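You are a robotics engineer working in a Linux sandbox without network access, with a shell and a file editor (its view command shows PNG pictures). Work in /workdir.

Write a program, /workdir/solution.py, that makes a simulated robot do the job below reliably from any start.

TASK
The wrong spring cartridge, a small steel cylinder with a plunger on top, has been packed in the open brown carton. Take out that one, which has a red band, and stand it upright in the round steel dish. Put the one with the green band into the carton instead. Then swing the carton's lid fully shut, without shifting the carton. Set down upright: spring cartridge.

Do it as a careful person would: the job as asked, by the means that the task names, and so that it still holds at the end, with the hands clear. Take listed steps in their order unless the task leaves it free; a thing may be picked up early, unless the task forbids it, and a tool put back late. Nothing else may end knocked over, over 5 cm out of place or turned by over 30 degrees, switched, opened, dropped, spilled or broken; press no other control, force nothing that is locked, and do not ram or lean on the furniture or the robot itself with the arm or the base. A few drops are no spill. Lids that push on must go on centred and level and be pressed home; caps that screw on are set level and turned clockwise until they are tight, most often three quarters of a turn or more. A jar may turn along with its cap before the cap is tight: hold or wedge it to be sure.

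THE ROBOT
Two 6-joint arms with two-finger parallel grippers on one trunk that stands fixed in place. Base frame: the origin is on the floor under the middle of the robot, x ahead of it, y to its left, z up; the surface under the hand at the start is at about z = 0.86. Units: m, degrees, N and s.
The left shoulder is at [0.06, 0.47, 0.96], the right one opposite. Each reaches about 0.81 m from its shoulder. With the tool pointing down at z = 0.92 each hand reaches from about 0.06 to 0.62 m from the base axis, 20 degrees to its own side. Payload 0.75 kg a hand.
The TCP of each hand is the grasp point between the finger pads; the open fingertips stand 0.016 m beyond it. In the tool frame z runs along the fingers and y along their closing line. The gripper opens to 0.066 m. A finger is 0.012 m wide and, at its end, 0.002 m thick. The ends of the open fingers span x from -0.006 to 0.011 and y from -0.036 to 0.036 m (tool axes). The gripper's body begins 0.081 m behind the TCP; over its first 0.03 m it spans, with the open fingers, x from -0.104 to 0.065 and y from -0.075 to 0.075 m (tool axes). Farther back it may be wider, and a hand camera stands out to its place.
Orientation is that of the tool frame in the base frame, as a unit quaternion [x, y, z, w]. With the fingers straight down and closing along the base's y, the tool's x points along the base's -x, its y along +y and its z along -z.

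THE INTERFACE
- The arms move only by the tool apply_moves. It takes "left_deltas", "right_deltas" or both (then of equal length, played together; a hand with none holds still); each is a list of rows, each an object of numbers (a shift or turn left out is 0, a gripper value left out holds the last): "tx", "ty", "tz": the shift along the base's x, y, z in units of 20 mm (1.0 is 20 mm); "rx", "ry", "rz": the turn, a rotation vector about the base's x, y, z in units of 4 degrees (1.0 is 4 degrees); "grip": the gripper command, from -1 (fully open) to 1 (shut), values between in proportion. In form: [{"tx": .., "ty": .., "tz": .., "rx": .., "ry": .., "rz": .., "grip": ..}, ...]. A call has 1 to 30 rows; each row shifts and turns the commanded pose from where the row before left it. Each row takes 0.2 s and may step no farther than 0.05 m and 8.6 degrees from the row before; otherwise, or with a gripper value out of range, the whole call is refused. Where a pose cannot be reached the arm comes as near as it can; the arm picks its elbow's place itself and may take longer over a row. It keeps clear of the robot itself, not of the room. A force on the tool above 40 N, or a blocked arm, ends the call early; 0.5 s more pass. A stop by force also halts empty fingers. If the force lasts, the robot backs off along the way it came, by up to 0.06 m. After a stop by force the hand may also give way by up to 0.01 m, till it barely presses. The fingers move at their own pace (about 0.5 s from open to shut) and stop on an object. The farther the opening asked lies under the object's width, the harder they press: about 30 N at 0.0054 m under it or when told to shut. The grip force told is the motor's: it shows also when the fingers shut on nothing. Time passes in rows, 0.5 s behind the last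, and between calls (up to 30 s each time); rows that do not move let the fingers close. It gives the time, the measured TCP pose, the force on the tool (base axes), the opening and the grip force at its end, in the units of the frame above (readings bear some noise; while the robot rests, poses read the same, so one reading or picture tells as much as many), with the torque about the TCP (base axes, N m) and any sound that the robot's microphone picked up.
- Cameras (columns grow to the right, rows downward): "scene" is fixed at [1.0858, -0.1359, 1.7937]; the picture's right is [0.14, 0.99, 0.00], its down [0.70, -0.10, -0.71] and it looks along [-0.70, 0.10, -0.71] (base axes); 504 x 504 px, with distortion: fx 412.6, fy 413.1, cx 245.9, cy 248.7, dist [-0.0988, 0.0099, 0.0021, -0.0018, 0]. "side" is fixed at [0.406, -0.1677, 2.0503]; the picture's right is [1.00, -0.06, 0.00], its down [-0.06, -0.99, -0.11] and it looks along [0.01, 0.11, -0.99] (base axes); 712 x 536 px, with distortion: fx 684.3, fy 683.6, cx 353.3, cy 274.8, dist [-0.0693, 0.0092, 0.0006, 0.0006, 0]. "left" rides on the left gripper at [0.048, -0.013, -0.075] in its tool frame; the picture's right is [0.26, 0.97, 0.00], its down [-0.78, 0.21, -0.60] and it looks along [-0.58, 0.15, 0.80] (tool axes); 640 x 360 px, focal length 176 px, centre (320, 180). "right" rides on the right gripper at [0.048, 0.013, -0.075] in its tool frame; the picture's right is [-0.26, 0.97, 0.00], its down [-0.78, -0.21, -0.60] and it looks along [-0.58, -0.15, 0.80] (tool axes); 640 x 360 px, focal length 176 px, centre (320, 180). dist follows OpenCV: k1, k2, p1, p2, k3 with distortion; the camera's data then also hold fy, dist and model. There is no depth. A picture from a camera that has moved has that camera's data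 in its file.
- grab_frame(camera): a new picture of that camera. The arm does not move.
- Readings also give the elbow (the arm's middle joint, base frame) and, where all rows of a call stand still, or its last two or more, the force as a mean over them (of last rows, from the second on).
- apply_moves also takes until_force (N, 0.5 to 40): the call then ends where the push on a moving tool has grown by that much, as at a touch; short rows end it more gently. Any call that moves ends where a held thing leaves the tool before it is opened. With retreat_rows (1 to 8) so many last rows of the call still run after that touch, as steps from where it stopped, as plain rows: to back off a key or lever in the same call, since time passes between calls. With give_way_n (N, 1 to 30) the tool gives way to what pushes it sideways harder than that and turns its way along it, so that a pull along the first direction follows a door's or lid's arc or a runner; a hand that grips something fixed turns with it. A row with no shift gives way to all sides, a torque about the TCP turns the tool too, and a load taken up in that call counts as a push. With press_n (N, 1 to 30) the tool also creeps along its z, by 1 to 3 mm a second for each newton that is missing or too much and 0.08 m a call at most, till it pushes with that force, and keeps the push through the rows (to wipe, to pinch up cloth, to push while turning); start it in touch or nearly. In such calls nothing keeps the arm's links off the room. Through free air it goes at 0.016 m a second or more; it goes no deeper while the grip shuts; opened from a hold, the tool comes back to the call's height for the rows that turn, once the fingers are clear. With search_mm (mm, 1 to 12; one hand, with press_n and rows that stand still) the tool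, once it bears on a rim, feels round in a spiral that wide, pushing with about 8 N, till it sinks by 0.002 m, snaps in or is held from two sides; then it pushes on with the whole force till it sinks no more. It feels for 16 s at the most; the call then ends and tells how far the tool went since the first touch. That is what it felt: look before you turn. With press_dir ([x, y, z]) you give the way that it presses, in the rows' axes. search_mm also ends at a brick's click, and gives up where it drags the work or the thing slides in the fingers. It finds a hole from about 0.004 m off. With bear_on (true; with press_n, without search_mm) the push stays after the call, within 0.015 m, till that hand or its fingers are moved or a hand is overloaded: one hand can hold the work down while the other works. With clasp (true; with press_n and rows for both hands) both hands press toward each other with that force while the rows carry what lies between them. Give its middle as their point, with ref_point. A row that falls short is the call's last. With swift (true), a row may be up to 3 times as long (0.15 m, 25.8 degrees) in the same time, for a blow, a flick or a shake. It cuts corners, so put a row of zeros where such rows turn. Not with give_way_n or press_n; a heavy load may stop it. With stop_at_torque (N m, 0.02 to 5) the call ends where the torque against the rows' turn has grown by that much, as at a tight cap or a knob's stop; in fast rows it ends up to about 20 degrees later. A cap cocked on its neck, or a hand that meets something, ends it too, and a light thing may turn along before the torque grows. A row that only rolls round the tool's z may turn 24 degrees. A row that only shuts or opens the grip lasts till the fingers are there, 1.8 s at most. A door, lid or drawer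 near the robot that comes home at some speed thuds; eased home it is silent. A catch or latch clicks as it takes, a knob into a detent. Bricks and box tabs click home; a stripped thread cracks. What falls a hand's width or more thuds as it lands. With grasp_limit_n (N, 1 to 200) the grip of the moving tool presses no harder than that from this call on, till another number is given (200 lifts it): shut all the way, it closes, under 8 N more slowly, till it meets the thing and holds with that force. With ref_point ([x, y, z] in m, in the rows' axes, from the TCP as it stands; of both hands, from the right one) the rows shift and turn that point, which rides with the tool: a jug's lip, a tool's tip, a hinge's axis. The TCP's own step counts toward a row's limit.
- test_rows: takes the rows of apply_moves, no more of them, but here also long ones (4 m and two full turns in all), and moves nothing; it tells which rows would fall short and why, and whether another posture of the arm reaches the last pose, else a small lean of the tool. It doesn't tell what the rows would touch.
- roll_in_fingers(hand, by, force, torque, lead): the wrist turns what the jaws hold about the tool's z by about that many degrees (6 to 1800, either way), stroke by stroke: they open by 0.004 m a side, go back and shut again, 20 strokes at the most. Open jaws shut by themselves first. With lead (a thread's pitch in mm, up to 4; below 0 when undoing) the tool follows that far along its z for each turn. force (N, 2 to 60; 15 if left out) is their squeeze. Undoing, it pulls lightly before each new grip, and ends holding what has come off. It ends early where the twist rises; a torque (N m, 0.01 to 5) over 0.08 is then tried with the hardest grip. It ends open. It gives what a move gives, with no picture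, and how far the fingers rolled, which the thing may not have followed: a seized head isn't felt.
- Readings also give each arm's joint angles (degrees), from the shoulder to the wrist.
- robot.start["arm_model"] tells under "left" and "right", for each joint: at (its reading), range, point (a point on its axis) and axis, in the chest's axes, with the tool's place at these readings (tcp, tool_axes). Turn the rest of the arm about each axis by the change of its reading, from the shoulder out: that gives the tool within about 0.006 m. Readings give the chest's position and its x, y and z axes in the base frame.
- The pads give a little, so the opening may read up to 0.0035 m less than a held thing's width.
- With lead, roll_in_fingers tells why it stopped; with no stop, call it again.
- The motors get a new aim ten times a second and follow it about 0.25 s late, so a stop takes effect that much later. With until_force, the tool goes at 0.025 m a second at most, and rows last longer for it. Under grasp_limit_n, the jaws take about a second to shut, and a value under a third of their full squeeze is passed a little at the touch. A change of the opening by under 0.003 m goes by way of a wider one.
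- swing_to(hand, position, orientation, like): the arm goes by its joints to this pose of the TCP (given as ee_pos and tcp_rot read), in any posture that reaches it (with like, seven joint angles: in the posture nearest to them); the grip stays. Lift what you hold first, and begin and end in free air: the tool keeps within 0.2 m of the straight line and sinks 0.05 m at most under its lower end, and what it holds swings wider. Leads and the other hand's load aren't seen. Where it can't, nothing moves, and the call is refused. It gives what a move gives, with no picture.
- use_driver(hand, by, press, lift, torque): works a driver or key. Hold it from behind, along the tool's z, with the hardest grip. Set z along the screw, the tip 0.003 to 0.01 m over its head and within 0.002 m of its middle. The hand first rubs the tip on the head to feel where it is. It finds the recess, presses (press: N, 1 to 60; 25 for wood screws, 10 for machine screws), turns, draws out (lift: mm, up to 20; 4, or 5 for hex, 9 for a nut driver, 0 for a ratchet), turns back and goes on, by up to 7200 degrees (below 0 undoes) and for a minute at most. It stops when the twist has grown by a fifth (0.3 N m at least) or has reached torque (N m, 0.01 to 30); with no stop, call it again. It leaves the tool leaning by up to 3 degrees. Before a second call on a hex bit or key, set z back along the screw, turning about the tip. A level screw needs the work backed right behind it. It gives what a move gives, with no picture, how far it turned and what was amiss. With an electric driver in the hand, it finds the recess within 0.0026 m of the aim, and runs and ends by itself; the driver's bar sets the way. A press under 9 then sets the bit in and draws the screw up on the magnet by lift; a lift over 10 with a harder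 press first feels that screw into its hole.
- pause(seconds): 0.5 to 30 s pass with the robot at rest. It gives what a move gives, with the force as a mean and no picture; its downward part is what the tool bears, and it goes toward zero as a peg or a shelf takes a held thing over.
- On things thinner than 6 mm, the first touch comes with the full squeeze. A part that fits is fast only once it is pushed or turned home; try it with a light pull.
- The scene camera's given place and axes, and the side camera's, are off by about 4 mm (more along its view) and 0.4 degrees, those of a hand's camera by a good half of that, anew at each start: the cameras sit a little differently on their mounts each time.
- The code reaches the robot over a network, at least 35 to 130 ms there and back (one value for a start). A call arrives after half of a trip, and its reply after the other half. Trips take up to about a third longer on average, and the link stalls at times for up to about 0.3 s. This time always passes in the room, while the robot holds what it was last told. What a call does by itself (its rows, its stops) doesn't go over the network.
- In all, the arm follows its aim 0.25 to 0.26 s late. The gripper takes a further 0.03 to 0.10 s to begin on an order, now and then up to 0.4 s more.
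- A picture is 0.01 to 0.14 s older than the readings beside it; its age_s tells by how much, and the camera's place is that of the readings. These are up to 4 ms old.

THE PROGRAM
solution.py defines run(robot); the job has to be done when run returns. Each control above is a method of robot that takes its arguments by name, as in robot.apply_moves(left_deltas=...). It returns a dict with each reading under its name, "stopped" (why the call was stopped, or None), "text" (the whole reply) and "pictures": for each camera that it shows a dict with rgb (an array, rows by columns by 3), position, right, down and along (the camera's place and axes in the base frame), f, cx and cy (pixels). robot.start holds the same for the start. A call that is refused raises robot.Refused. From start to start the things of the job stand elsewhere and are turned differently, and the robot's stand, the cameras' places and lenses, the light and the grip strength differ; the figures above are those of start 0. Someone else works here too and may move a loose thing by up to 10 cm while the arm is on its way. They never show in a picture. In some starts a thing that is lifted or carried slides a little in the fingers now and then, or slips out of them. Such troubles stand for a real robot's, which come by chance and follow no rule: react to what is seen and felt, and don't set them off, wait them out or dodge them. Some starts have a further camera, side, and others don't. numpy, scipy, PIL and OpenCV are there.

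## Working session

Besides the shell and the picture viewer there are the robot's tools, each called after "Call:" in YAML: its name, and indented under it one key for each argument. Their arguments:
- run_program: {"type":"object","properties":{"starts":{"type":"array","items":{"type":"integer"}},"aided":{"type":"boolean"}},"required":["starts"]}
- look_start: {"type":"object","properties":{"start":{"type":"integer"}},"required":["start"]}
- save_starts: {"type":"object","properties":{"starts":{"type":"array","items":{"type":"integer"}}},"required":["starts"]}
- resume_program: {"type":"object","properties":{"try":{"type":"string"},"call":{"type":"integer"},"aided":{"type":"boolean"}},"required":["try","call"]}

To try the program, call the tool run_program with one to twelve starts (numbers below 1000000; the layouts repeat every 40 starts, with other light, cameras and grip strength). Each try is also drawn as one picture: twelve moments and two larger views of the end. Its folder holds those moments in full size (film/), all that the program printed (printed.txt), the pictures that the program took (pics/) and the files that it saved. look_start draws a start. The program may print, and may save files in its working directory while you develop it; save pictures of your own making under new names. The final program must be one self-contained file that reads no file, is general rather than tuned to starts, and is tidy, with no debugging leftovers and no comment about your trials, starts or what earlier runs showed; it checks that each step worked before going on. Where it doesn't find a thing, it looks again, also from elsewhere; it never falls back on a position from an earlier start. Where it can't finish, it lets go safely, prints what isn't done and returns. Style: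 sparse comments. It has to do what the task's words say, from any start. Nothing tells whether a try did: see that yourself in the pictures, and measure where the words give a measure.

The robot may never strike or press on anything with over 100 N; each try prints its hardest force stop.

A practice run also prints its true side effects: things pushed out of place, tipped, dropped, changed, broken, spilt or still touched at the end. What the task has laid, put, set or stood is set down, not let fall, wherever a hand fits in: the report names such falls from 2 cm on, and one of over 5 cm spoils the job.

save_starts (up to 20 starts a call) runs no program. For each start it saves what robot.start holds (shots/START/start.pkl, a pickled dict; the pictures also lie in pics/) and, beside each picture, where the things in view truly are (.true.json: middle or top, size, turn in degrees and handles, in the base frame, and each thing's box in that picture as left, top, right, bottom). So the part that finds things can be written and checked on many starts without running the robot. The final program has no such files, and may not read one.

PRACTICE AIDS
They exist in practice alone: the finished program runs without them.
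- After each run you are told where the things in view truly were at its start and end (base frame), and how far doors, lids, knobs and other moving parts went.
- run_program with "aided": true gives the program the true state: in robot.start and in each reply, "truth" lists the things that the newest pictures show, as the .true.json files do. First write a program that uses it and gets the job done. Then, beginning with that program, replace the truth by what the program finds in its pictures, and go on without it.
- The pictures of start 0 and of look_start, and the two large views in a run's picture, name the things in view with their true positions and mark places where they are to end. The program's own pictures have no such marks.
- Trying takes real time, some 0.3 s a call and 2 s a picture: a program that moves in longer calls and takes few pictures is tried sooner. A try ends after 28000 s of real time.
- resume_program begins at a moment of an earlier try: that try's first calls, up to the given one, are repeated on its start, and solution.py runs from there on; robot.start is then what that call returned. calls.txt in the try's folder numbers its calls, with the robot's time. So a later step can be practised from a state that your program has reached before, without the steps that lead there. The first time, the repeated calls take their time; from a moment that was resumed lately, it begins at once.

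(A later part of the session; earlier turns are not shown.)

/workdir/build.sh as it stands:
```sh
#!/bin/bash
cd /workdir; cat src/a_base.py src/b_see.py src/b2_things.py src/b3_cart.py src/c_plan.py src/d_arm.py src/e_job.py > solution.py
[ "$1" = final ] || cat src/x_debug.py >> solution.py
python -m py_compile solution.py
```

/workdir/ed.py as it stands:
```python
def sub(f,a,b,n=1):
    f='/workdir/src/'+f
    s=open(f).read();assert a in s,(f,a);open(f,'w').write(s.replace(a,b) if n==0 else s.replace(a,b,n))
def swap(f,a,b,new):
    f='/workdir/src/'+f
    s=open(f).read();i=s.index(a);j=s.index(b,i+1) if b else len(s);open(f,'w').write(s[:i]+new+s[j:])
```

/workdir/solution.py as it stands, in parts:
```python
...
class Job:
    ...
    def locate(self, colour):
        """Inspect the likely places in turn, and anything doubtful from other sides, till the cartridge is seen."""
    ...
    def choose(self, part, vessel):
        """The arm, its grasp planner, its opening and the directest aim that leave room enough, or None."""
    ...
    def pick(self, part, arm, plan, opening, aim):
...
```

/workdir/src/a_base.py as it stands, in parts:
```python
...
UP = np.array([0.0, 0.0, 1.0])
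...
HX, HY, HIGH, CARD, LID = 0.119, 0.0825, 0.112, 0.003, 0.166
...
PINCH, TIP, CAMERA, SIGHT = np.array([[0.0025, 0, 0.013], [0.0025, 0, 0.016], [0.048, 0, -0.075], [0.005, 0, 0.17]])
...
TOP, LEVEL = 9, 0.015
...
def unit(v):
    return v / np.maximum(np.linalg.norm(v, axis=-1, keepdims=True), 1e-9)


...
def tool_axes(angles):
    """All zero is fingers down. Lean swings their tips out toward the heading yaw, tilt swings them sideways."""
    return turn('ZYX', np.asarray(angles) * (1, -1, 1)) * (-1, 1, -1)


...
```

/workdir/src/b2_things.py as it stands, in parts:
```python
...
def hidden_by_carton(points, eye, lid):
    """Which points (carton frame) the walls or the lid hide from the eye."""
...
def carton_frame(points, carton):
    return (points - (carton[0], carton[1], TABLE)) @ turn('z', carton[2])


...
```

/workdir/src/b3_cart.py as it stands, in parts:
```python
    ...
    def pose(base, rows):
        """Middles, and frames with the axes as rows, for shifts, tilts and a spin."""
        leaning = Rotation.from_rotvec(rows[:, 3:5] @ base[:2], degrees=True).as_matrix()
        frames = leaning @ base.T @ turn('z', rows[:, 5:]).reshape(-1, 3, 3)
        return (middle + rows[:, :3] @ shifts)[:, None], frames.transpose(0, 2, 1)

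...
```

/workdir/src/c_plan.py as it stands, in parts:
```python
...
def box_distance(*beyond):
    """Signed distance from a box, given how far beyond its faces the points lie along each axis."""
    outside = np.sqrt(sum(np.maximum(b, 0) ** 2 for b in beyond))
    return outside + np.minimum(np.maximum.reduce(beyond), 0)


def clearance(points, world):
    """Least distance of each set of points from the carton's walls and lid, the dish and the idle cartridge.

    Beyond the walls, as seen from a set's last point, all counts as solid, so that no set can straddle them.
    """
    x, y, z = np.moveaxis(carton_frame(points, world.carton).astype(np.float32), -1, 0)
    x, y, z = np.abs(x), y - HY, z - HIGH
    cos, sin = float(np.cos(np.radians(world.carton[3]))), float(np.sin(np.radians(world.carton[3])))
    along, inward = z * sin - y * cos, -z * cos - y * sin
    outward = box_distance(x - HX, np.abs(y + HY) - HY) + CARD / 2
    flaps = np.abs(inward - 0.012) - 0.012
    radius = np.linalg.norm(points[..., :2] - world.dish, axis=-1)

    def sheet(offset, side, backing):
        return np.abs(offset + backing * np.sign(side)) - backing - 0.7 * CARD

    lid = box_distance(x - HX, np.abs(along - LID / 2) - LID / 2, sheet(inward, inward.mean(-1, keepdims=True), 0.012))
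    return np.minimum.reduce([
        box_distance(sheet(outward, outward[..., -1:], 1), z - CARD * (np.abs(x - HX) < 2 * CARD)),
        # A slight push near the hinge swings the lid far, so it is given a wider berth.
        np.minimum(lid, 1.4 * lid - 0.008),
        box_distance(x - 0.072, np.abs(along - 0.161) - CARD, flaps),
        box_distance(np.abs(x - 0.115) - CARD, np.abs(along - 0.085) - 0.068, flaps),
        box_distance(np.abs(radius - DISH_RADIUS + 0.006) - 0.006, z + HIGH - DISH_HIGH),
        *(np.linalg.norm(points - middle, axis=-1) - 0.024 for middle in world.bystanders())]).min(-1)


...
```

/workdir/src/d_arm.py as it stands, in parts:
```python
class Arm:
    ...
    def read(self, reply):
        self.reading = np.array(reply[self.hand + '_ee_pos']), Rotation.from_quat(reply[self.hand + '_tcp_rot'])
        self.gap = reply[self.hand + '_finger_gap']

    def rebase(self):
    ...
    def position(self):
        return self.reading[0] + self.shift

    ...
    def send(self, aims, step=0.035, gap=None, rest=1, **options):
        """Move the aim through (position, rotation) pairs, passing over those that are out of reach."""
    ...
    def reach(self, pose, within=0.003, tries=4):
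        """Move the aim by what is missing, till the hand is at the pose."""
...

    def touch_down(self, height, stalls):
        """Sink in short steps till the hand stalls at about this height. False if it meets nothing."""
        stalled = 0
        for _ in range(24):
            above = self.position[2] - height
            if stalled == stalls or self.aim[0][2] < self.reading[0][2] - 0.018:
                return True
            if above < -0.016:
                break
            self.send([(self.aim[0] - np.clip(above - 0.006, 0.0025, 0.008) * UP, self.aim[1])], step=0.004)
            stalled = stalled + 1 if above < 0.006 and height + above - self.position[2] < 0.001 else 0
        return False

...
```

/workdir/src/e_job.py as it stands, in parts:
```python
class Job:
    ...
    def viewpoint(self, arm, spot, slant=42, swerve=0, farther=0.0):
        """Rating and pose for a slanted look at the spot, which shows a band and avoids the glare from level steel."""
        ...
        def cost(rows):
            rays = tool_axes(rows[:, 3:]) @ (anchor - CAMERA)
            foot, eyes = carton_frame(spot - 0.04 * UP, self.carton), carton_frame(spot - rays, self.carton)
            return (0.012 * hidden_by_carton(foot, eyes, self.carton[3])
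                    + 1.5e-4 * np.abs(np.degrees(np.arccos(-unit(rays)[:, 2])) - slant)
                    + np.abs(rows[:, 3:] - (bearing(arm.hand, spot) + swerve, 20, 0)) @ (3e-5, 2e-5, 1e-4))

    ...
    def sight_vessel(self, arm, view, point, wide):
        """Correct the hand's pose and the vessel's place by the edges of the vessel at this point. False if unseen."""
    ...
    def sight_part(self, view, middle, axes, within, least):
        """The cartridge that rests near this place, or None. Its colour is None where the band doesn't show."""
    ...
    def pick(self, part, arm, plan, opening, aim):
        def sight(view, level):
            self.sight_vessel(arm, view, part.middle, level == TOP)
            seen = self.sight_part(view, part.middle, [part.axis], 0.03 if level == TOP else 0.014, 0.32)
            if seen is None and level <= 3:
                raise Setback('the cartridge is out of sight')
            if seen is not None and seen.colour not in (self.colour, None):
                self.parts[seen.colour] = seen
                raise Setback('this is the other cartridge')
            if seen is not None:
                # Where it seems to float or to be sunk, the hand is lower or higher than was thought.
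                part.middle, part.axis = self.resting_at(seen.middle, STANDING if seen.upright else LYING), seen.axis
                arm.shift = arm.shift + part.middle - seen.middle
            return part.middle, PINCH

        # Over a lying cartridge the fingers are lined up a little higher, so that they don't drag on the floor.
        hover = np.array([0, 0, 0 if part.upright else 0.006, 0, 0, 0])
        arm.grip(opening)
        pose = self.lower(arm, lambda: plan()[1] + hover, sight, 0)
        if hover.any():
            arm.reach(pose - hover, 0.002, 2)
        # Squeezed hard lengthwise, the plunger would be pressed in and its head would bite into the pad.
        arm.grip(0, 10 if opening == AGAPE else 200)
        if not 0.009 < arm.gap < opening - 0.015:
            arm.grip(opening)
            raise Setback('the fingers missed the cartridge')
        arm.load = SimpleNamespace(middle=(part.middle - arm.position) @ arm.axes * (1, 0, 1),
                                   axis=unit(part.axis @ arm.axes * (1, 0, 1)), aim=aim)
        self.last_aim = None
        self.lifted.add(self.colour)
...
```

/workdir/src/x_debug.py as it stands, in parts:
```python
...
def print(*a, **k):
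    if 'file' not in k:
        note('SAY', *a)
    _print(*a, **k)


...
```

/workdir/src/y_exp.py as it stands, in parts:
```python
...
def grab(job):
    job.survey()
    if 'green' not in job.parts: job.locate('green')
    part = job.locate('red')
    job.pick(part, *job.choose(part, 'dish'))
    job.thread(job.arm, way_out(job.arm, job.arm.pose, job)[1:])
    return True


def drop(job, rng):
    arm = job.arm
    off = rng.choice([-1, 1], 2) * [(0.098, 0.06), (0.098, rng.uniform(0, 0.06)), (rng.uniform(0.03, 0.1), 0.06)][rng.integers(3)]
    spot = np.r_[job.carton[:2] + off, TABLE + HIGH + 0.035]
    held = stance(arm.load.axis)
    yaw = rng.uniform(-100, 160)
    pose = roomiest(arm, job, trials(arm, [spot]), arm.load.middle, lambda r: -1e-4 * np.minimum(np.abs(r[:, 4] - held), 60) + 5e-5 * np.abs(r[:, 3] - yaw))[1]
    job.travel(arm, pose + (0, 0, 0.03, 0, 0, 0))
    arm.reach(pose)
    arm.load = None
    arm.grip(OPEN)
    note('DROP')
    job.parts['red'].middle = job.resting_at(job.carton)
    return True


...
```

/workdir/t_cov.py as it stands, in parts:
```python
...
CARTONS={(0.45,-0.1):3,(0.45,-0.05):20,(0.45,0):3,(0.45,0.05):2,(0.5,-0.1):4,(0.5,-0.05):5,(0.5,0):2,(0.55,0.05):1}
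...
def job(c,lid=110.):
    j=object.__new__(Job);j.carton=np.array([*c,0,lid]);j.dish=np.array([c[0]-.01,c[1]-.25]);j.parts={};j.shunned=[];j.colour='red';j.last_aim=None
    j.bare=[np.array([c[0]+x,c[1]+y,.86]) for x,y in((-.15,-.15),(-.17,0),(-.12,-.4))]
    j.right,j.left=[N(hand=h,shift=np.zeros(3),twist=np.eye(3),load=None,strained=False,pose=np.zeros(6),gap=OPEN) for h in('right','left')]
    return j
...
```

```bash
cd /workdir && python - <<'E'
from ed import *
sub('e_job.py',"""            foot, eyes = carton_frame(spot - 0.04 * UP, self.carton), carton_frame(spot - rays, self.carton)
            return (0.012 * hidden_by_carton(foot, eyes, self.carton[3])
""","""            eyes = carton_frame(spot - rays, self.carton)
            feet = [carton_frame(spot - depth * UP, self.carton) for depth in (0.012, 0.025, 0.04)]
            return (0.012 * sum(hidden_by_carton(foot, eyes, self.carton[3]) for foot in feet)
""")
sub('c_plan.py',"""    x, y, z = np.abs(x), y - HY, z - HIGH
""","""    # Nothing is known of the bench far behind the lid, where tall things may stand.
    unknown = box_distance(0.09 - x, 0.17 - y, z - 0.3)
    x, y, z = np.abs(x), y - HY, z - HIGH
""")
sub('c_plan.py',"""    return np.minimum.reduce([
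        box_distance(sheet""","""    return np.minimum.reduce([
        unknown, box_distance(sheet""")
sub('d_arm.py',"""        self.gap = reply[self.hand + '_finger_gap']
""","""        self.gap, self.force = reply[self.hand + '_finger_gap'], reply[self.hand + '_wrist_force']
""")
sub('d_arm.py',"""    def touch_down(self""",'''    def sink(self, height):
        """Sink in a few short steps to this height, or till the hand bears on the floor."""
        for _ in range(4):
            if self.position[2] > height + 0.0015 and self.force[2] < 14:
                self.send([(self.aim[0] - 0.003 * UP, self.aim[1])], step=0.004)

    def touch_down(self''')
sub('e_job.py',"""        def sight(view, level):
            self.sight_vessel(arm, view, part.middle, level == TOP)
            seen = self.sight_part(view, part.middle, [part.axis], 0.03 if level == TOP else 0.014, 0.32)
""","""        within = 0.03

        def sight(view, level):
            nonlocal within
            self.sight_vessel(arm, view, part.middle, level == TOP)
            seen = self.sight_part(view, part.middle, [part.axis], within, 0.32)
""")
sub('e_job.py',"""                arm.shift = arm.shift + part.middle - seen.middle
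""","""                arm.shift, within = arm.shift + part.middle - seen.middle, 0.014
""")
sub('e_job.py',"""        if hover.any():
            arm.reach(pose - hover, 0.002, 2)
""","""        if not part.upright:
            arm.sink(pose[2] - hover[2])
""")
E
cat > t_vp.py <<'E'
from t_cov import *
for c in CARTONS:
    j=job(c);o=[]
    for off in [(0,0),(-.1,-.03),(-.097,-.061),(-.097,.061),(.097,-.061),(.097,.061),(0,-.065)]:
        spot=np.array([c[0]+off[0],c[1]+off[1],.879])
        for arm in (j.right,j.left):
            r,p=j.viewpoint(arm,spot)
            if r>0: break
        eye=p[:3]+tool_axes(p[3:])@CAMERA
        h=hidden_by_carton(carton_frame(spot-.012*UP,j.carton),carton_frame(eye,j.carton),110)
        o.append(f"{arm.hand[0]}{1000*r:3.0f}{'H' if h else ' '}{p[3]:4.0f},{p[4]:3.0f} s{np.degrees(np.arccos(unit(eye-spot)[2])):2.0f}")
    print('%-13s'%(c,),' | '.join(o))
E
python t_vp.py
```

```text
(0.45, -0.1)  r 19   43, 32 s42 | r 16   70, 12 s22 | r 14   47,  0 s10 | r 18   86, 32 s42 | r 19    2, 32 s42 | r 19   42, 32 s42 | r 19    8, 32 s42
(0.45, -0.05) r 19   47, 32 s42 | r 16   53, 12 s23 | r 14   51,  0 s10 | r 18   79, 32 s42 | r 19    6, 32 s42 | r 19   45, 32 s42 | r 19    2, 32 s42
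(0.45, 0)     r 19   50, 32 s42 | r 16   57, 12 s23 | r 15   44,  4 s14 | r 18   81, 32 s42 | r 19   10, 32 s42 | r 19   47, 36 s46 | r 18    6, 32 s42
(0.45, 0.05)  r 19   53, 32 s42 | r 16   69, 12 s22 | r 11  -23, -4 s13 | r 18   83, 32 s42 | r 17    3, 40 s50 | r 17   50, 44 s54 | r 18    9, 32 s42
(0.5, -0.1)   r 19   40, 32 s42 | r 16   45, 12 s25 | r 14   42,  0 s10 | r 18   81, 32 s42 | r 19   10, 32 s42 | r 19   39, 32 s42 | r 19    5, 32 s42
(0.5, -0.05)  r 19   44, 32 s42 | r 16   69, 12 s22 | r 13    6,  0 s12 | r 18   85, 32 s42 | r 19    4, 32 s42 | r 19   42, 36 s46 | r 19    9, 32 s42
(0.5, 0)      r 19   47, 32 s42 | r 15   42, 12 s25 | r 12  -20, -4 s13 | r 18   87, 32 s42 | r 18    7, 36 s46 | r 17   45, 44 s54 | r 19    3, 32 s42
(0.55, 0.05)  r 19   47, 36 s46 | r 11  -89,-32 s22 | r  9  -91,-20 s12 | r 16   76, 40 s50 | r 17    8, 40 s50 | r 17   45, 48 s58 | r 18    3, 36 s46
```

```bash
cd /workdir && python - <<'E'
from ed import *
sub('y_exp.py',"""    if 'green' not in job.parts: job.locate('green')
    part = job.locate('red')
    job.pick(part, *job.choose(part, 'dish'))
""","""    if job.arm.load is None:
        if 'green' not in job.parts: job.locate('green')
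        part = job.locate('red')
        job.pick(part, *job.choose(part, 'dish'))
""")
sub('y_exp.py',"(0.098, 0.06), (0.098, rng.uniform(0, 0.06)), (rng.uniform(0.03, 0.1), 0.06)","(0.09, 0.055), (0.09, rng.uniform(0, 0.055)), (rng.uniform(0.03, 0.09), 0.055)")
E
./build.sh final; awk 'length>120' solution.py; ./build.sh && cat src/y_exp.py >> solution.py
```

```text
(no output)
```

Call:
run_program:
  starts: [641,648,642,644,647,649]
  aided: true

```text
start 641: the program ran to its end; ended at 842 s after 537 calls; force stops 0; side effects: spring cartridge was dropped, not set down; picture: runs/051_start641/film.png
truly, at the start (base frame, m): spring cartridge middle [0.45, 0.051, 0.876], turned -90.0 degrees; dish top [0.47, -0.15, 0.874], turned -90.0 degrees; spring cartridge middle [0.24, -0.209, 0.873], turned 157.0 degrees; parts carton middle [0.45, 0.05, 0.916], turned 0.0 degrees; carton lid middle [0.45, 0.161, 1.054], turned to 110.1 degrees (shut 0.0, open 175.0); carton tuck flap middle [0.45, 0.177, 1.128], turned to -4.0 degrees (shut -4.0, open 35.0); lifting lever middle [0.579, 0.321, 1.044], turned to 0.0 degrees (shut 0.0, open 30.0); gauge zero key middle [0.579, 0.385, 0.985], slid to -0.0 (shut 0.0, open 0.002); gauge spindle middle [0.589, 0.385, 0.998], slid to -0.0 (shut 0.0, open 0.03); sample key middle [0.52, 0.52, 0.888], slid to -0.0 (shut 0.0, open 0.002); tare key middle [0.52, 0.546, 0.888], slid to -0.0 (shut 0.0, open 0.002); cartridge plunger middle [0.24, -0.209, 0.892], slid to -0.0 (shut 0.0, open 0.009); height gauge middle [0.615, 0.385, 0.967], turned -90.0 degrees; counting scale middle [0.61, 0.57, 0.886], turned -90.0 degrees; bagged timing belt middle [0.627, -0.458, 0.865], turned 6.0 degrees
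truly, at the end (base frame, m): spring cartridge middle [0.469, -0.152, 0.887], turned 117.0 degrees; dish top [0.47, -0.15, 0.874], turned -90.0 degrees; spring cartridge middle [0.24, -0.209, 0.873], turned 157.0 degrees; parts carton middle [0.428, 0.049, 0.916], turned -2.0 degrees; carton lid middle [0.432, 0.167, 1.051], turned to 115.0 degrees (shut 0.0, open 175.0); carton tuck flap middle [0.432, 0.189, 1.124], turned to -4.0 degrees (shut -4.0, open 35.0); lifting lever middle [0.579, 0.321, 1.044], turned to 0.0 degrees (shut 0.0, open 30.0); gauge zero key middle [0.579, 0.385, 0.985], slid to -0.0 (shut 0.0, open 0.002); gauge spindle middle [0.589, 0.385, 0.998], slid to -0.0 (shut 0.0, open 0.03); sample key middle [0.52, 0.52, 0.888], slid to -0.0 (shut 0.0, open 0.002); tare key middle [0.52, 0.546, 0.888], slid to -0.0 (shut 0.0, open 0.002); cartridge plunger middle [0.24, -0.209, 0.892], slid to -0.0 (shut 0.0, open 0.009); height gauge middle [0.615, 0.385, 0.967], turned -90.0 degrees; counting scale middle [0.61, 0.57, 0.886], turned -90.0 degrees; bagged timing belt middle [0.627, -0.458, 0.865], turned 6.0 degrees; cartridge plunger middle [0.469, -0.152, 0.906], slid to -0.0 (shut 0.0, open 0.009)
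truly, parts that move: carton lid turns from 0 (shut) to 175 (open) degrees: 110.1 at the start, 110.1 to 115 on the way, 115 at the end; carton tuck flap turns from -4 (shut) to 35 (open) degrees: -4 at the start, -4 to -4 on the way, -4 at the end; lifting lever turns from 0 (shut) to 30 (open) degrees: 0 at the start, 0 to 0 on the way, 0 at the end; gauge zero key slides from 0 (shut) to 2 (open) mm: -0 at the start, -0 to -0 on the way, -0 at the end; gauge spindle slides from 0 (shut) to 30 (open) mm: -0 at the start, -0 to -0 on the way, -0 at the end; sample key slides from 0 (shut) to 2 (open) mm: -0 at the start, -0 to -0 on the way, -0 at the end; tare key slides from 0 (shut) to 2 (open) mm: -0 at the start, -0 to -0 on the way, -0 at the end; cartridge plunger slides from 0 (shut) to 9 (open) mm: -0 at the start, -0 to 3.1 on the way, -0 at the end
Trying again: the cartridge is out of sight.
ROUND 0 True tries 1 time 122 ('bench', 0.016) [435, 49, 0.0] 113.3 [([297, -108, 872], 96), ([240, -209, 873], 0)]
Trying again: stopped in row 8 (right hand): the held thing left the tool; the commanded pose is now the measured one.
Trying again: the cartridge slipped out of the fingers.
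ROUND 1 True tries 3 time 193 ('bench', 0.012) [435, 49, 0.0] 113.5 [([309, -203, 872], 96), ([240, -209, 873], 0)]
ROUND 2 True tries 1 time 126 ('bench', 0.012) [428, 49, -2.0] 115.0 [([303, -143, 872], 96), ([240, -209, 873], 0)]

start 648: the program ran to its end; ended at 162 s after 91 calls; force stops 3, the hardest at 40 N; side effects: spring cartridge tipped; spring cartridge is still touched; picture: runs/051_start648/film.png
truly, at the start (base frame, m): spring cartridge middle [0.5, -0.049, 0.876], turned -90.0 degrees; dish top [0.435, -0.354, 0.874], turned 170.0 degrees; spring cartridge middle [0.416, -0.164, 0.873], turned -157.0 degrees; parts carton middle [0.5, -0.05, 0.916], turned 0.0 degrees; carton lid middle [0.5, 0.061, 1.054], turned to 110.1 degrees (shut 0.0, open 175.0); steel parts dish middle [0.435, -0.354, 0.881], turned 170.0 degrees; tare key middle [0.57, 0.446, 0.888], slid to -0.0 (shut 0.0, open 0.002); sample key middle [0.57, 0.42, 0.888], slid to -0.0 (shut 0.0, open 0.002); tester power switch middle [0.578, 0.62, 0.895], turned to -35.0 degrees (shut -35.0, open 35.0); gauge zero key middle [0.629, 0.285, 0.985], slid to -0.0 (shut 0.0, open 0.002); gauge spindle middle [0.639, 0.285, 0.998], slid to -0.0 (shut 0.0, open 0.03); cartridge plunger middle [0.416, -0.164, 0.892], slid to -0.0 (shut 0.0, open 0.009); lifting lever middle [0.629, 0.221, 1.044], turned to 0.0 degrees (shut 0.0, open 30.0); carton tuck flap middle [0.5, 0.077, 1.128], turned to -4.0 degrees (shut -4.0, open 35.0)
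truly, at the end (base frame, m): spring cartridge middle [0.587, -0.004, 0.978], turned 114.0 degrees; dish top [0.435, -0.354, 0.874], turned 170.0 degrees; spring cartridge middle [0.416, -0.164, 0.873], turned -157.0 degrees; parts carton middle [0.528, -0.009, 0.916], turned 6.0 degrees; carton lid middle [0.516, 0.108, 1.051], turned to 114.9 degrees (shut 0.0, open 175.0); cartridge plunger middle [0.57, -0.011, 0.978], slid to -0.0 (shut 0.0, open 0.009); carton tuck flap middle [0.514, 0.129, 1.124], turned to -4.0 degrees (shut -4.0, open 35.0); cartridge plunger middle [0.416, -0.164, 0.892], slid to -0.0 (shut 0.0, open 0.009); lifting lever middle [0.629, 0.221, 1.044], turned to 0.0 degrees (shut 0.0, open 30.0); bagged guide strips middle [0.756, -0.131, 0.864], turned 14.0 degrees; bagged adjusting bolt middle [0.723, -0.188, 0.865], turned -7.0 degrees; bagged guide strips top middle [0.795, -0.119, 0.862], turned to 0.0 degrees (shut 0.0, open 70.0); socket screw middle [0.77, -0.168, 0.862], turned 157.0 degrees; bagged pink foam middle [0.828, -0.047, 0.871], turned -92.0 degrees; bagged adjusting bolt top middle [0.761, -0.191, 0.863], turned to 0.3 degrees (shut 0.0, open 70.0); bagged pink foam top middle [0.827, -0.091, 0.864], turned to 0.0 degrees (shut 0.0, open 70.0)
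truly, parts that move: carton lid turns from 0 (shut) to 175 (open) degrees: 110.1 at the start, 110.1 to 114.9 on the way, 114.9 at the end; tare key slides from 0 (shut) to 2 (open) mm: -0 at the start, -0 to -0 on the way, -0 at the end; sample key slides from 0 (shut) to 2 (open) mm: -0 at the start, -0 to -0 on the way, -0 at the end; tester power switch turns from -35 (shut) to 35 (open) degrees: -35 at the start, -35 to -35 on the way, -35 at the end; gauge zero key slides from 0 (shut) to 2 (open) mm: -0 at the start, -0 to -0 on the way, -0 at the end; gauge spindle slides from 0 (shut) to 30 (open) mm: -0 at the start, -0 to -0 on the way, -0 at the end; cartridge plunger slides from 0 (shut) to 9 (open) mm: -0 at the start, -0 to -0 on the way, -0 at the end; lifting lever turns from 0 (shut) to 30 (open) degrees: 0 at the start, 0 to 0 on the way, 0 at the end
Trying again: the cartridge is out of sight.
Trying again: stopped in row 2 (right hand): the force on the tool passed its limit at 40 N (the readings are from after the stop); the commanded pose is now the measured one.
Trying again: stopped in row 4 (right hand): the force on the tool passed its limit at 40 N (the readings are from after the stop); the commanded pose is now the measured one.
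reply['stopped'])
    ~~~~~~~~~~^^^^^^^^^^^^^^^^^^
  File "solution.py", line 775, in check
    raise Setback(stopped)
<run_path>.Setback: stopped in row 3 (right hand): the force on the tool passed its limit at 40 N (the readings are from after the stop); the commanded pose is now the measured one

start 642: the program ran to its end; ended at 649 s after 465 calls; force stops 0; side effects: spring cartridge tipped; spring cartridge is still touched; spring cartridge was dropped, not set down; picture: runs/051_start642/film.png
truly, at the start (base frame, m): spring cartridge middle [0.45, -0.049, 0.876], turned -90.0 degrees; dish top [0.43, -0.332, 0.874], turned 23.0 degrees; spring cartridge middle [0.419, -0.188, 0.873], turned -140.0 degrees; parts carton middle [0.45, -0.05, 0.916], turned 0.0 degrees; carton lid middle [0.45, 0.061, 1.054], turned to 110.1 degrees (shut 0.0, open 175.0); steel parts dish middle [0.43, -0.332, 0.881], turned 23.0 degrees; tare key middle [0.52, 0.446, 0.888], slid to -0.0 (shut 0.0, open 0.002); sample key middle [0.52, 0.42, 0.888], slid to -0.0 (shut 0.0, open 0.002); gauge spindle middle [0.589, 0.285, 0.998], slid to -0.0 (shut 0.0, open 0.03); tester power switch middle [0.528, 0.62, 0.895], turned to -35.0 degrees (shut -35.0, open 35.0); lifting lever middle [0.579, 0.221, 1.044], turned to 0.0 degrees (shut 0.0, open 30.0); cartridge plunger middle [0.419, -0.188, 0.892], slid to -0.0 (shut 0.0, open 0.009); counting scale middle [0.61, 0.47, 0.886], turned -90.0 degrees; carton tuck flap middle [0.45, 0.077, 1.128], turned to -4.0 degrees (shut -4.0, open 35.0); bagged timing belt middle [0.62, -0.43, 0.865], turned 16.0 degrees; height gauge middle [0.615, 0.285, 0.967], turned -90.0 degrees
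truly, at the end (base frame, m): spring cartridge middle [0.301, -0.464, 1.151], turned 44.0 degrees; dish top [0.43, -0.332, 0.874], turned 23.0 degrees; spring cartridge middle [0.419, -0.188, 0.873], turned -140.0 degrees; parts carton middle [0.409, -0.055, 0.916], turned -4.0 degrees; carton lid middle [0.417, 0.063, 1.051], turned to 115.0 degrees (shut 0.0, open 175.0); cartridge plunger middle [0.289, -0.464, 1.137], slid to -0.0 (shut 0.0, open 0.009); steel parts dish middle [0.43, -0.332, 0.881], turned 23.0 degrees; tare key middle [0.52, 0.446, 0.888], slid to -0.0 (shut 0.0, open 0.002); sample key middle [0.52, 0.42, 0.888], slid to -0.0 (shut 0.0, open 0.002); gauge spindle middle [0.589, 0.285, 0.998], slid to -0.0 (shut 0.0, open 0.03); tester power switch middle [0.528, 0.62, 0.895], turned to -35.0 degrees (shut -35.0, open 35.0); lifting lever middle [0.579, 0.221, 1.044], turned to 0.0 degrees (shut 0.0, open 30.0); cartridge plunger middle [0.419, -0.188, 0.892], slid to -0.0 (shut 0.0, open 0.009); carton tuck flap middle [0.418, 0.085, 1.124], turned to -4.0 degrees (shut -4.0, open 35.0); counting scale middle [0.61, 0.47, 0.886], turned -90.0 degrees; bagged timing belt middle [0.62, -0.43, 0.865], turned 16.0 degrees
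truly, parts that move: carton lid turns from 0 (shut) to 175 (open) degrees: 110.1 at the start, 110.1 to 115 on the way, 115 at the end; tare key slides from 0 (shut) to 2 (open) mm: -0 at the start, -0 to -0 on the way, -0 at the end; sample key slides from 0 (shut) to 2 (open) mm: -0 at the start, -0 to -0 on the way, -0 at the end; gauge spindle slides from 0 (shut) to 30 (open) mm: -0 at the start, -0 to -0 on the way, -0 at the end; tester power switch turns from -35 (shut) to 35 (open) degrees: -35 at the start, -35 to -35 on the way, -35 at the end; lifting lever turns from 0 (shut) to 30 (open) degrees: 0 at the start, 0 to 0 on the way, 0 at the end; cartridge plunger slides from 0 (shut) to 9 (open) mm: -0 at the start, -0 to -0 on the way, -0 at the end; carton tuck flap turns from -4 (shut) to 35 (open) degrees: -4 at the start, -4 to -4 on the way, -4 at the end
ROUND 0 True tries 1 time 115 ('bench', 0.012) [407, -60, -5.0] 113.2 [([283, -197, 872], 95), ([419, -188, 873], 0)]
Trying again: the cartridge is out of sight.
Trying again: the cartridge slipped out of the fingers.
Trying again: stopped in row 1 (right hand): the held thing left the tool; the commanded pose is now the measured one.
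Trying again: the cartridge slipped out of the fingers.
Trying again: stopped in row 2 (right hand): the held thing left the tool; the commanded pose is now the measured one.
Trying again: the cartridge found no floor.
Trying again: the cartridge found no floor.
Trying again: the cartridge found no floor.
Trying again: the cartridge found no floor.
ROUND 1 False tries 8 time 354 None [409, -55, -4.0] 115.0 [([300, -335, 880], 102), ([419, -188, 873], 0)]

start 644: the program ran to its end; ended at 214 s after 129 calls; force stops 0; side effects: spring cartridge tipped; spring cartridge was dropped, not set down; picture: runs/051_start644/film.png
truly, at the start (base frame, m): spring cartridge middle [0.45, 0.001, 0.876], turned -90.0 degrees; dish top [0.444, -0.221, 0.874], turned 71.0 degrees; spring cartridge middle [0.297, -0.122, 0.873], turned 32.0 degrees; parts carton middle [0.45, 0.0, 0.916], turned 0.0 degrees; carton lid middle [0.45, 0.111, 1.054], turned to 110.1 degrees (shut 0.0, open 175.0); sample key middle [0.52, 0.47, 0.888], slid to -0.0 (shut 0.0, open 0.002); tare key middle [0.52, 0.496, 0.888], slid to -0.0 (shut 0.0, open 0.002); gauge zero key middle [0.579, 0.335, 0.985], slid to -0.0 (shut 0.0, open 0.002); gauge spindle middle [0.589, 0.335, 0.998], slid to -0.0 (shut 0.0, open 0.03); lifting lever middle [0.579, 0.271, 1.044], turned to 0.0 degrees (shut 0.0, open 30.0); carton tuck flap middle [0.45, 0.127, 1.128], turned to -4.0 degrees (shut -4.0, open 35.0); tester power switch middle [0.528, 0.67, 0.895], turned to -35.0 degrees (shut -35.0, open 35.0); steel parts dish middle [0.444, -0.221, 0.881], turned 71.0 degrees; counting scale middle [0.61, 0.52, 0.886], turned -90.0 degrees; height gauge middle [0.615, 0.335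, 0.967], turned -90.0 degrees; cartridge plunger middle [0.297, -0.122, 0.892], slid to -0.0 (shut 0.0, open 0.009)
truly, at the end (base frame, m): spring cartridge middle [0.531, -0.03, 0.875], turned 13.0 degrees; dish top [0.444, -0.221, 0.874], turned 71.0 degrees; spring cartridge middle [0.297, -0.122, 0.873], turned 32.0 degrees; parts carton middle [0.449, 0.0, 0.916], turned 0.0 degrees; carton lid middle [0.45, 0.116, 1.052], turned to 113.7 degrees (shut 0.0, open 175.0); sample key middle [0.52, 0.47, 0.888], slid to -0.0 (shut 0.0, open 0.002); tare key middle [0.52, 0.496, 0.888], slid to -0.0 (shut 0.0, open 0.002); gauge zero key middle [0.579, 0.335, 0.985], slid to -0.0 (shut 0.0, open 0.002); gauge spindle middle [0.589, 0.335, 0.998], slid to -0.0 (shut 0.0, open 0.03); lifting lever middle [0.579, 0.271, 1.044], turned to 0.0 degrees (shut 0.0, open 30.0); carton tuck flap middle [0.45, 0.136, 1.125], turned to -4.0 degrees (shut -4.0, open 35.0); tester power switch middle [0.528, 0.67, 0.895], turned to -35.0 degrees (shut -35.0, open 35.0); steel parts dish middle [0.444, -0.221, 0.881], turned 71.0 degrees; counting scale middle [0.61, 0.52, 0.886], turned -90.0 degrees; height gauge middle [0.615, 0.335, 0.967], turned -90.0 degrees; cartridge plunger middle [0.297, -0.122, 0.892], slid to -0.0 (shut 0.0, open 0.009)
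truly, parts that move: carton lid turns from 0 (shut) to 175 (open) degrees: 110.1 at the start, 110.1 to 113.7 on the way, 113.7 at the end; sample key slides from 0 (shut) to 2 (open) mm: -0 at the start, -0 to -0 on the way, -0 at the end; tare key slides from 0 (shut) to 2 (open) mm: -0 at the start, -0 to -0 on the way, -0 at the end; gauge zero key slides from 0 (shut) to 2 (open) mm: -0 at the start, -0 to -0 on the way, -0 at the end; gauge spindle slides from 0 (shut) to 30 (open) mm: -0 at the start, -0 to -0 on the way, -0 at the end; lifting lever turns from 0 (shut) to 30 (open) degrees: 0 at the start, 0 to 0 on the way, 0 at the end; carton tuck flap turns from -4 (shut) to 35 (open) degrees: -4 at the start, -4 to -4 on the way, -4 at the end; tester power switch turns from -35 (shut) to 35 (open) degrees: -35 at the start, -35 to -35 on the way, -35 at the end
Trying again: the cartridge slipped out of the fingers.
Trying again: stopped in row 2 (right hand): the held thing left the tool; the commanded pose is now the measured one.
Trying again: the cartridge is out of sight.
Trying again: the hand is held up.

start 647: the program ran to its end; ended at 57 s after 37 calls; force stops 5, the hardest at 40 N; side effects: none; picture: runs/051_start647/film.png
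truly, at the start (base frame, m): spring cartridge middle [0.45, 0.051, 0.876], turned -90.0 degrees; dish top [0.453, -0.201, 0.874], turned 6.0 degrees; spring cartridge middle [0.315, -0.242, 0.873], turned 52.0 degrees; parts carton middle [0.45, 0.05, 0.916], turned 0.0 degrees; carton lid middle [0.45, 0.161, 1.054], turned to 110.1 degrees (shut 0.0, open 175.0); carton tuck flap middle [0.45, 0.177, 1.128], turned to -4.0 degrees (shut -4.0, open 35.0); lifting lever middle [0.579, 0.321, 1.044], turned to 0.0 degrees (shut 0.0, open 30.0); gauge zero key middle [0.579, 0.385, 0.985], slid to -0.0 (shut 0.0, open 0.002); gauge spindle middle [0.589, 0.385, 0.998], slid to -0.0 (shut 0.0, open 0.03); cartridge plunger middle [0.315, -0.242, 0.892], slid to -0.0 (shut 0.0, open 0.009); height gauge middle [0.615, 0.385, 0.967], turned -90.0 degrees; steel parts dish middle [0.453, -0.201, 0.881], turned 6.0 degrees; counting scale middle [0.61, 0.57, 0.886], turned -90.0 degrees; tester power switch middle [0.528, 0.72, 0.895], turned to -35.0 degrees (shut -35.0, open 35.0); bagged timing belt middle [0.627, -0.458, 0.865], turned 6.0 degrees
truly, at the end (base frame, m): spring cartridge middle [0.451, 0.052, 0.876], turned -90.0 degrees; dish top [0.453, -0.201, 0.874], turned 6.0 degrees; spring cartridge middle [0.315, -0.242, 0.873], turned 52.0 degrees; parts carton middle [0.451, 0.051, 0.916], turned 0.0 degrees; carton lid middle [0.451, 0.163, 1.053], turned to 110.3 degrees (shut 0.0, open 175.0); cartridge plunger middle [0.451, 0.052, 0.895], slid to -0.0 (shut 0.0, open 0.009); carton tuck flap middle [0.451, 0.179, 1.128], turned to -4.0 degrees (shut -4.0, open 35.0); bagged adjusting bolt middle [0.673, -0.088, 0.865], turned -7.0 degrees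; steel parts dish middle [0.453, -0.201, 0.881], turned 6.0 degrees; bagged guide strips middle [0.706, -0.031, 0.864], turned 14.0 degrees; long adjusting screw middle [0.658, -0.156, 0.866], turned -33.0 degrees; round spring post middle [0.678, -0.134, 0.862], turned -174.0 degrees; bagged guide strips top middle [0.745, -0.019, 0.862], turned to 0.0 degrees (shut 0.0, open 70.0); round spring post middle [0.692, -0.121, 0.862], turned 171.0 degrees; short adjusting bolt middle [0.658, -0.164, 0.864], turned -25.0 degrees; long adjusting screw middle [0.678, -0.14, 0.863], turned -173.0 degrees
truly, parts that move: carton lid turns from 0 (shut) to 175 (open) degrees: 110.1 at the start, 110.1 to 110.3 on the way, 110.3 at the end; carton tuck flap turns from -4 (shut) to 35 (open) degrees: -4 at the start, -4 to -4 on the way, -4 at the end; lifting lever turns from 0 (shut) to 30 (open) degrees: 0 at the start, 0 to 0 on the way, 0 at the end; gauge zero key slides from 0 (shut) to 2 (open) mm: -0 at the start, -0 to -0 on the way, -0 at the end; gauge spindle slides from 0 (shut) to 30 (open) mm: -0 at the start, -0 to -0 on the way, -0 at the end; cartridge plunger slides from 0 (shut) to 9 (open) mm: -0 at the start, -0 to -0 on the way, -0 at the end; tester power switch turns from -35 (shut) to 35 (open) degrees: -35 at the start, -35 to -35 on the way, -35 at the end; bagged adjusting bolt top turns from 0 (shut) to 70 (open) degrees: 0.3 at the start, 0.3 to 0.3 on the way, 0.3 at the end
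Trying again: stopped in row 3 (right hand): the force on the tool passed its limit at 40 N (the readings are from after the stop); the commanded pose is now the measured one.
Trying again: stopped in row 3 (right hand): the force on the tool passed its limit at 40 N (the readings are from after the stop); the commanded pose is now the measured one.
Trying again: stopped in row 2 (right hand): the force on the tool passed its limit at 40 N (the readings are from after the stop); the commanded pose is now the measured one.
Trying again: stopped in row 3 (right hand): the force on the tool passed its limit at 40 N (the readings are from after the stop); the commanded pose is now the measured one.
reply['stopped'])
    ~~~~~~~~~~^^^^^^^^^^^^^^^^^^
  File "solution.py", line 775, in check
    raise Setback(stopped)
<run_path>.Setback: stopped in row 3 (right hand): the force on the tool passed its limit at 40 N (the readings are from after the stop); the commanded pose is now the measured one

start 649: the program ran to its end; ended at 911 s after 907 calls; force stops 0; side effects: spring cartridge was dropped, not set down; spring cartridge was let fall 13 cm into its place; picture: runs/051_start649/film.png
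truly, at the start (base frame, m): spring cartridge middle [0.5, 0.001, 0.876], turned -90.0 degrees; dish top [0.493, -0.283, 0.874], turned -67.0 degrees; spring cartridge middle [0.344, -0.227, 0.873], turned 22.0 degrees; parts carton middle [0.5, 0.0, 0.916], turned 0.0 degrees; carton lid middle [0.5, 0.111, 1.054], turned to 110.1 degrees (shut 0.0, open 175.0); cartridge plunger middle [0.344, -0.227, 0.892], slid to -0.0 (shut 0.0, open 0.009); steel parts dish middle [0.493, -0.283, 0.881], turned -67.0 degrees; gauge zero key middle [0.629, 0.335, 0.985], slid to -0.0 (shut 0.0, open 0.002); carton tuck flap middle [0.5, 0.127, 1.128], turned to -4.0 degrees (shut -4.0, open 35.0); gauge spindle middle [0.639, 0.335, 0.998], slid to -0.0 (shut 0.0, open 0.03); lifting lever middle [0.629, 0.271, 1.044], turned to 0.0 degrees (shut 0.0, open 30.0); tester power switch middle [0.578, 0.67, 0.895], turned to -35.0 degrees (shut -35.0, open 35.0)
truly, at the end (base frame, m): spring cartridge middle [0.596, 0.065, 0.876], turned -172.0 degrees; dish top [0.493, -0.283, 0.874], turned -67.0 degrees; spring cartridge middle [0.344, -0.227, 0.873], turned 22.0 degrees; parts carton middle [0.5, 0.0, 0.916], turned 0.0 degrees; carton lid middle [0.5, 0.111, 1.054], turned to 110.1 degrees (shut 0.0, open 175.0); carton tuck flap middle [0.5, 0.127, 1.128], turned to -4.0 degrees (shut -4.0, open 35.0); cartridge plunger middle [0.596, 0.065, 0.895], slid to -0.0 (shut 0.0, open 0.009); bagged adjusting bolt middle [0.723, -0.138, 0.865], turned -7.0 degrees; bagged guide strips middle [0.756, -0.081, 0.864], turned 14.0 degrees; lifting lever middle [0.629, 0.271, 1.044], turned to 0.0 degrees (shut 0.0, open 30.0); long adjusting screw middle [0.708, -0.206,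 0.866], turned -33.0 degrees; socket screw middle [0.77, -0.118, 0.862], turned 157.0 degrees; bagged adjusting bolt top middle [0.761, -0.141, 0.863], turned to 0.3 degrees (shut 0.0, open 70.0); round spring post middle [0.728, -0.184, 0.862], turned -174.0 degrees; round spring post middle [0.742, -0.171, 0.862], turned 171.0 degrees; short adjusting bolt middle [0.708, -0.214, 0.864], turned -25.0 degrees
truly, parts that move: carton lid turns from 0 (shut) to 175 (open) degrees: 110.1 at the start, 110.1 to 110.1 on the way, 110.1 at the end; cartridge plunger slides from 0 (shut) to 9 (open) mm: -0 at the start, -0 to -0 on the way, -0 at the end; gauge zero key slides from 0 (shut) to 2 (open) mm: -0 at the start, -0 to -0 on the way, -0 at the end; carton tuck flap turns from -4 (shut) to 35 (open) degrees: -4 at the start, -4 to -4 on the way, -4 at the end; gauge spindle slides from 0 (shut) to 30 (open) mm: -0 at the start, -0 to -0 on the way, -0 at the end; lifting lever turns from 0 (shut) to 30 (open) degrees: 0 at the start, 0 to 0 on the way, 0 at the end; tester power switch turns from -35 (shut) to 35 (open) degrees: -35 at the start, -35 to -35 on the way, -35 at the end; bagged adjusting bolt top turns from 0 (shut) to 70 (open) degrees: 0.3 at the start, 0.3 to 0.3 on the way, 0.3 at the end
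Trying again: the cartridge is out of sight.
Trying again: stopped in row 22 (right hand): the arm was blocked; the commanded pose is now the measured one.
Trying again: the hand is held up.
Trying again: the hand is held up.
Trying again: the hand is held up.
Trying again: the hand is held up.
Trying again: the hand is held up.
Trying again: the hand is held up.
Trying again: the hand is held up.
ROUND 0 False tries 8 time 758 None [500, 0, 0.0] 110.1 [([596, 65, 876], 0), ([344, -227, 873], 0)]
```

```bash
cd /workdir && ls && ls src && wc -l src/* && cat build.sh && ls runs | tail -20
```

```text
__pycache__
br.py
build.sh
cam.py
chk.py
common.py
crop.py
ed.py
geo.py
grip.py
head.py
mh.py
mont.py
mv.py
o1
o2
old
pics
runs
shots
solution.py
src
start0
summ.py
t_5.py
t_620.py
t_all.py
t_b5.py
t_bare.py
t_blob.py
t_c.py
t_cal.py
t_ch.py
t_corner.py
t_cov.py
t_cov2.py
t_cov3.py
t_dish.py
t_disp.py
t_f.py
t_feas.py
t_fg.py
t_fg2.py
t_fg3.py
t_fg4.py
t_fit.py
t_fr.py
t_glob.py
t_hand.py
t_hd.py
t_last.py
t_lay.py
t_ld.py
t_lid.py
t_lid2.py
t_ls.py
t_m.py
t_m620.py
t_map.py
t_map2.py
t_map3.py
t_mc.py
t_mc2.py
t_nom.py
t_ov.py
t_plan.py
t_rank.py
t_rt.py
t_show.py
t_sl2.py
t_sl3.py
t_slip.py
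t_span.py
t_tw.py
t_vp.py
t_wide.py
t_wide2.py
t_z.py
t_z2.py
v
vw.py
z.py
a_base.py
b2_things.py
b3_cart.py
b_see.py
c_plan.py
d_arm.py
e_job.py
x_debug.py
y_exp.py
   74 src/a_base.py
  163 src/b2_things.py
  157 src/b3_cart.py
  115 src/b_see.py
  199 src/c_plan.py
  131 src/d_arm.py
  497 src/e_job.py
  174 src/x_debug.py
   50 src/y_exp.py
 1560 total
#!/bin/bash
cd /workdir; cat src/a_base.py src/b_see.py src/b2_things.py src/b3_cart.py src/c_plan.py src/d_arm.py src/e_job.py > solution.py
[ "$1" = final ] || cat src/x_debug.py >> solution.py
python -m py_compile solution.py
045_start648
046_start640
046_start641
046_start646
046_start648
047_start646
048_start646
049_start646
050_start640
050_start641
050_start642
050_start643
050_start646
050_start648
051_start641
051_start642
051_start644
051_start647
051_start648
051_start649
```

```bash
cd /workdir && cat br.py; python br.py 51_647 | head -80
```

```text
import sys,re,glob
# brief trace: python br.py RUN [from to]
r,_,s=sys.argv[1].partition('_');d=sorted(glob.glob(f'/workdir/runs/{int(r):03d}_start{s or "*"}'))[0];L=open(d+'/trace.txt').read().split('\n')
if len(sys.argv)>2:
    a,b=map(float,sys.argv[2:4])
    for l in L:
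        try: t=float(l[:6])
        except: t=a
        if a<=t<=b: print(re.sub(r"'(parts|carton|dish|lid)': ",'',l)[:150])
else:
    o=[]
    for l in L:
        t=l[:6].strip().split('.')[0];x=l[7:].strip()
        if x.startswith('BEGIN'): x[6:12]!='survey' and o.append(f"{t}:{x[6:].split()[0]}")
        elif x.startswith('SAY'): o.append(f"{t}:<{x[4:].replace('Trying again: ','')[:50]}>")
        elif x.startswith('DROP'): o.append('DROP')
        elif x.startswith('lidseen'): o.append(x)
        elif x.startswith('drop ') and not any(y==x.split()[1] for y in o[-1:]): o.append(x.split()[1])
        elif x.startswith('!!'): o.append(f"{t}:!!"+('SLIP' if 'left the tool' in x else x[3:70]))
        elif x.startswith('touch'): o.append(x)
        elif x.startswith('choose'): o.append(re.sub(r'np.int64|[(),]','',x))
        elif x.startswith('reach off') and int(x.split()[2])>7: o.append(f"{t}:off{x.split()[2]}")
        elif x.startswith('grip 0 ') and float(x.split()[2])>0.001: o.append('gap'+x.split()[2])
        elif x.startswith('DONE'): o.append(t+' '+re.sub(r"'(parts|carton|dish|lid)': ",'',x))
        elif 'Error' in l or 'Failed' in l or 'Refused' in l: o.append(l)
    print(d[14:],re.sub(r'(\d+):!!stopped in row[^<]*<stopped in row[^>]*force[^>]*>',r'\1:F40',' '.join(o)).replace("'",''))
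051_start647 choose r body dish 9 23:pick 48:F40 50:F40 53:F40 55:F40 57:!!stopped in row 3 (right hand): the force on the tool passed its lim 57:<reply[stopped])> 57 DONE 37 {[([451, 52, 876], 0), ([315, -242, 873], 0)], [453, -201], [451, 51, 0.0], 110.3}
```

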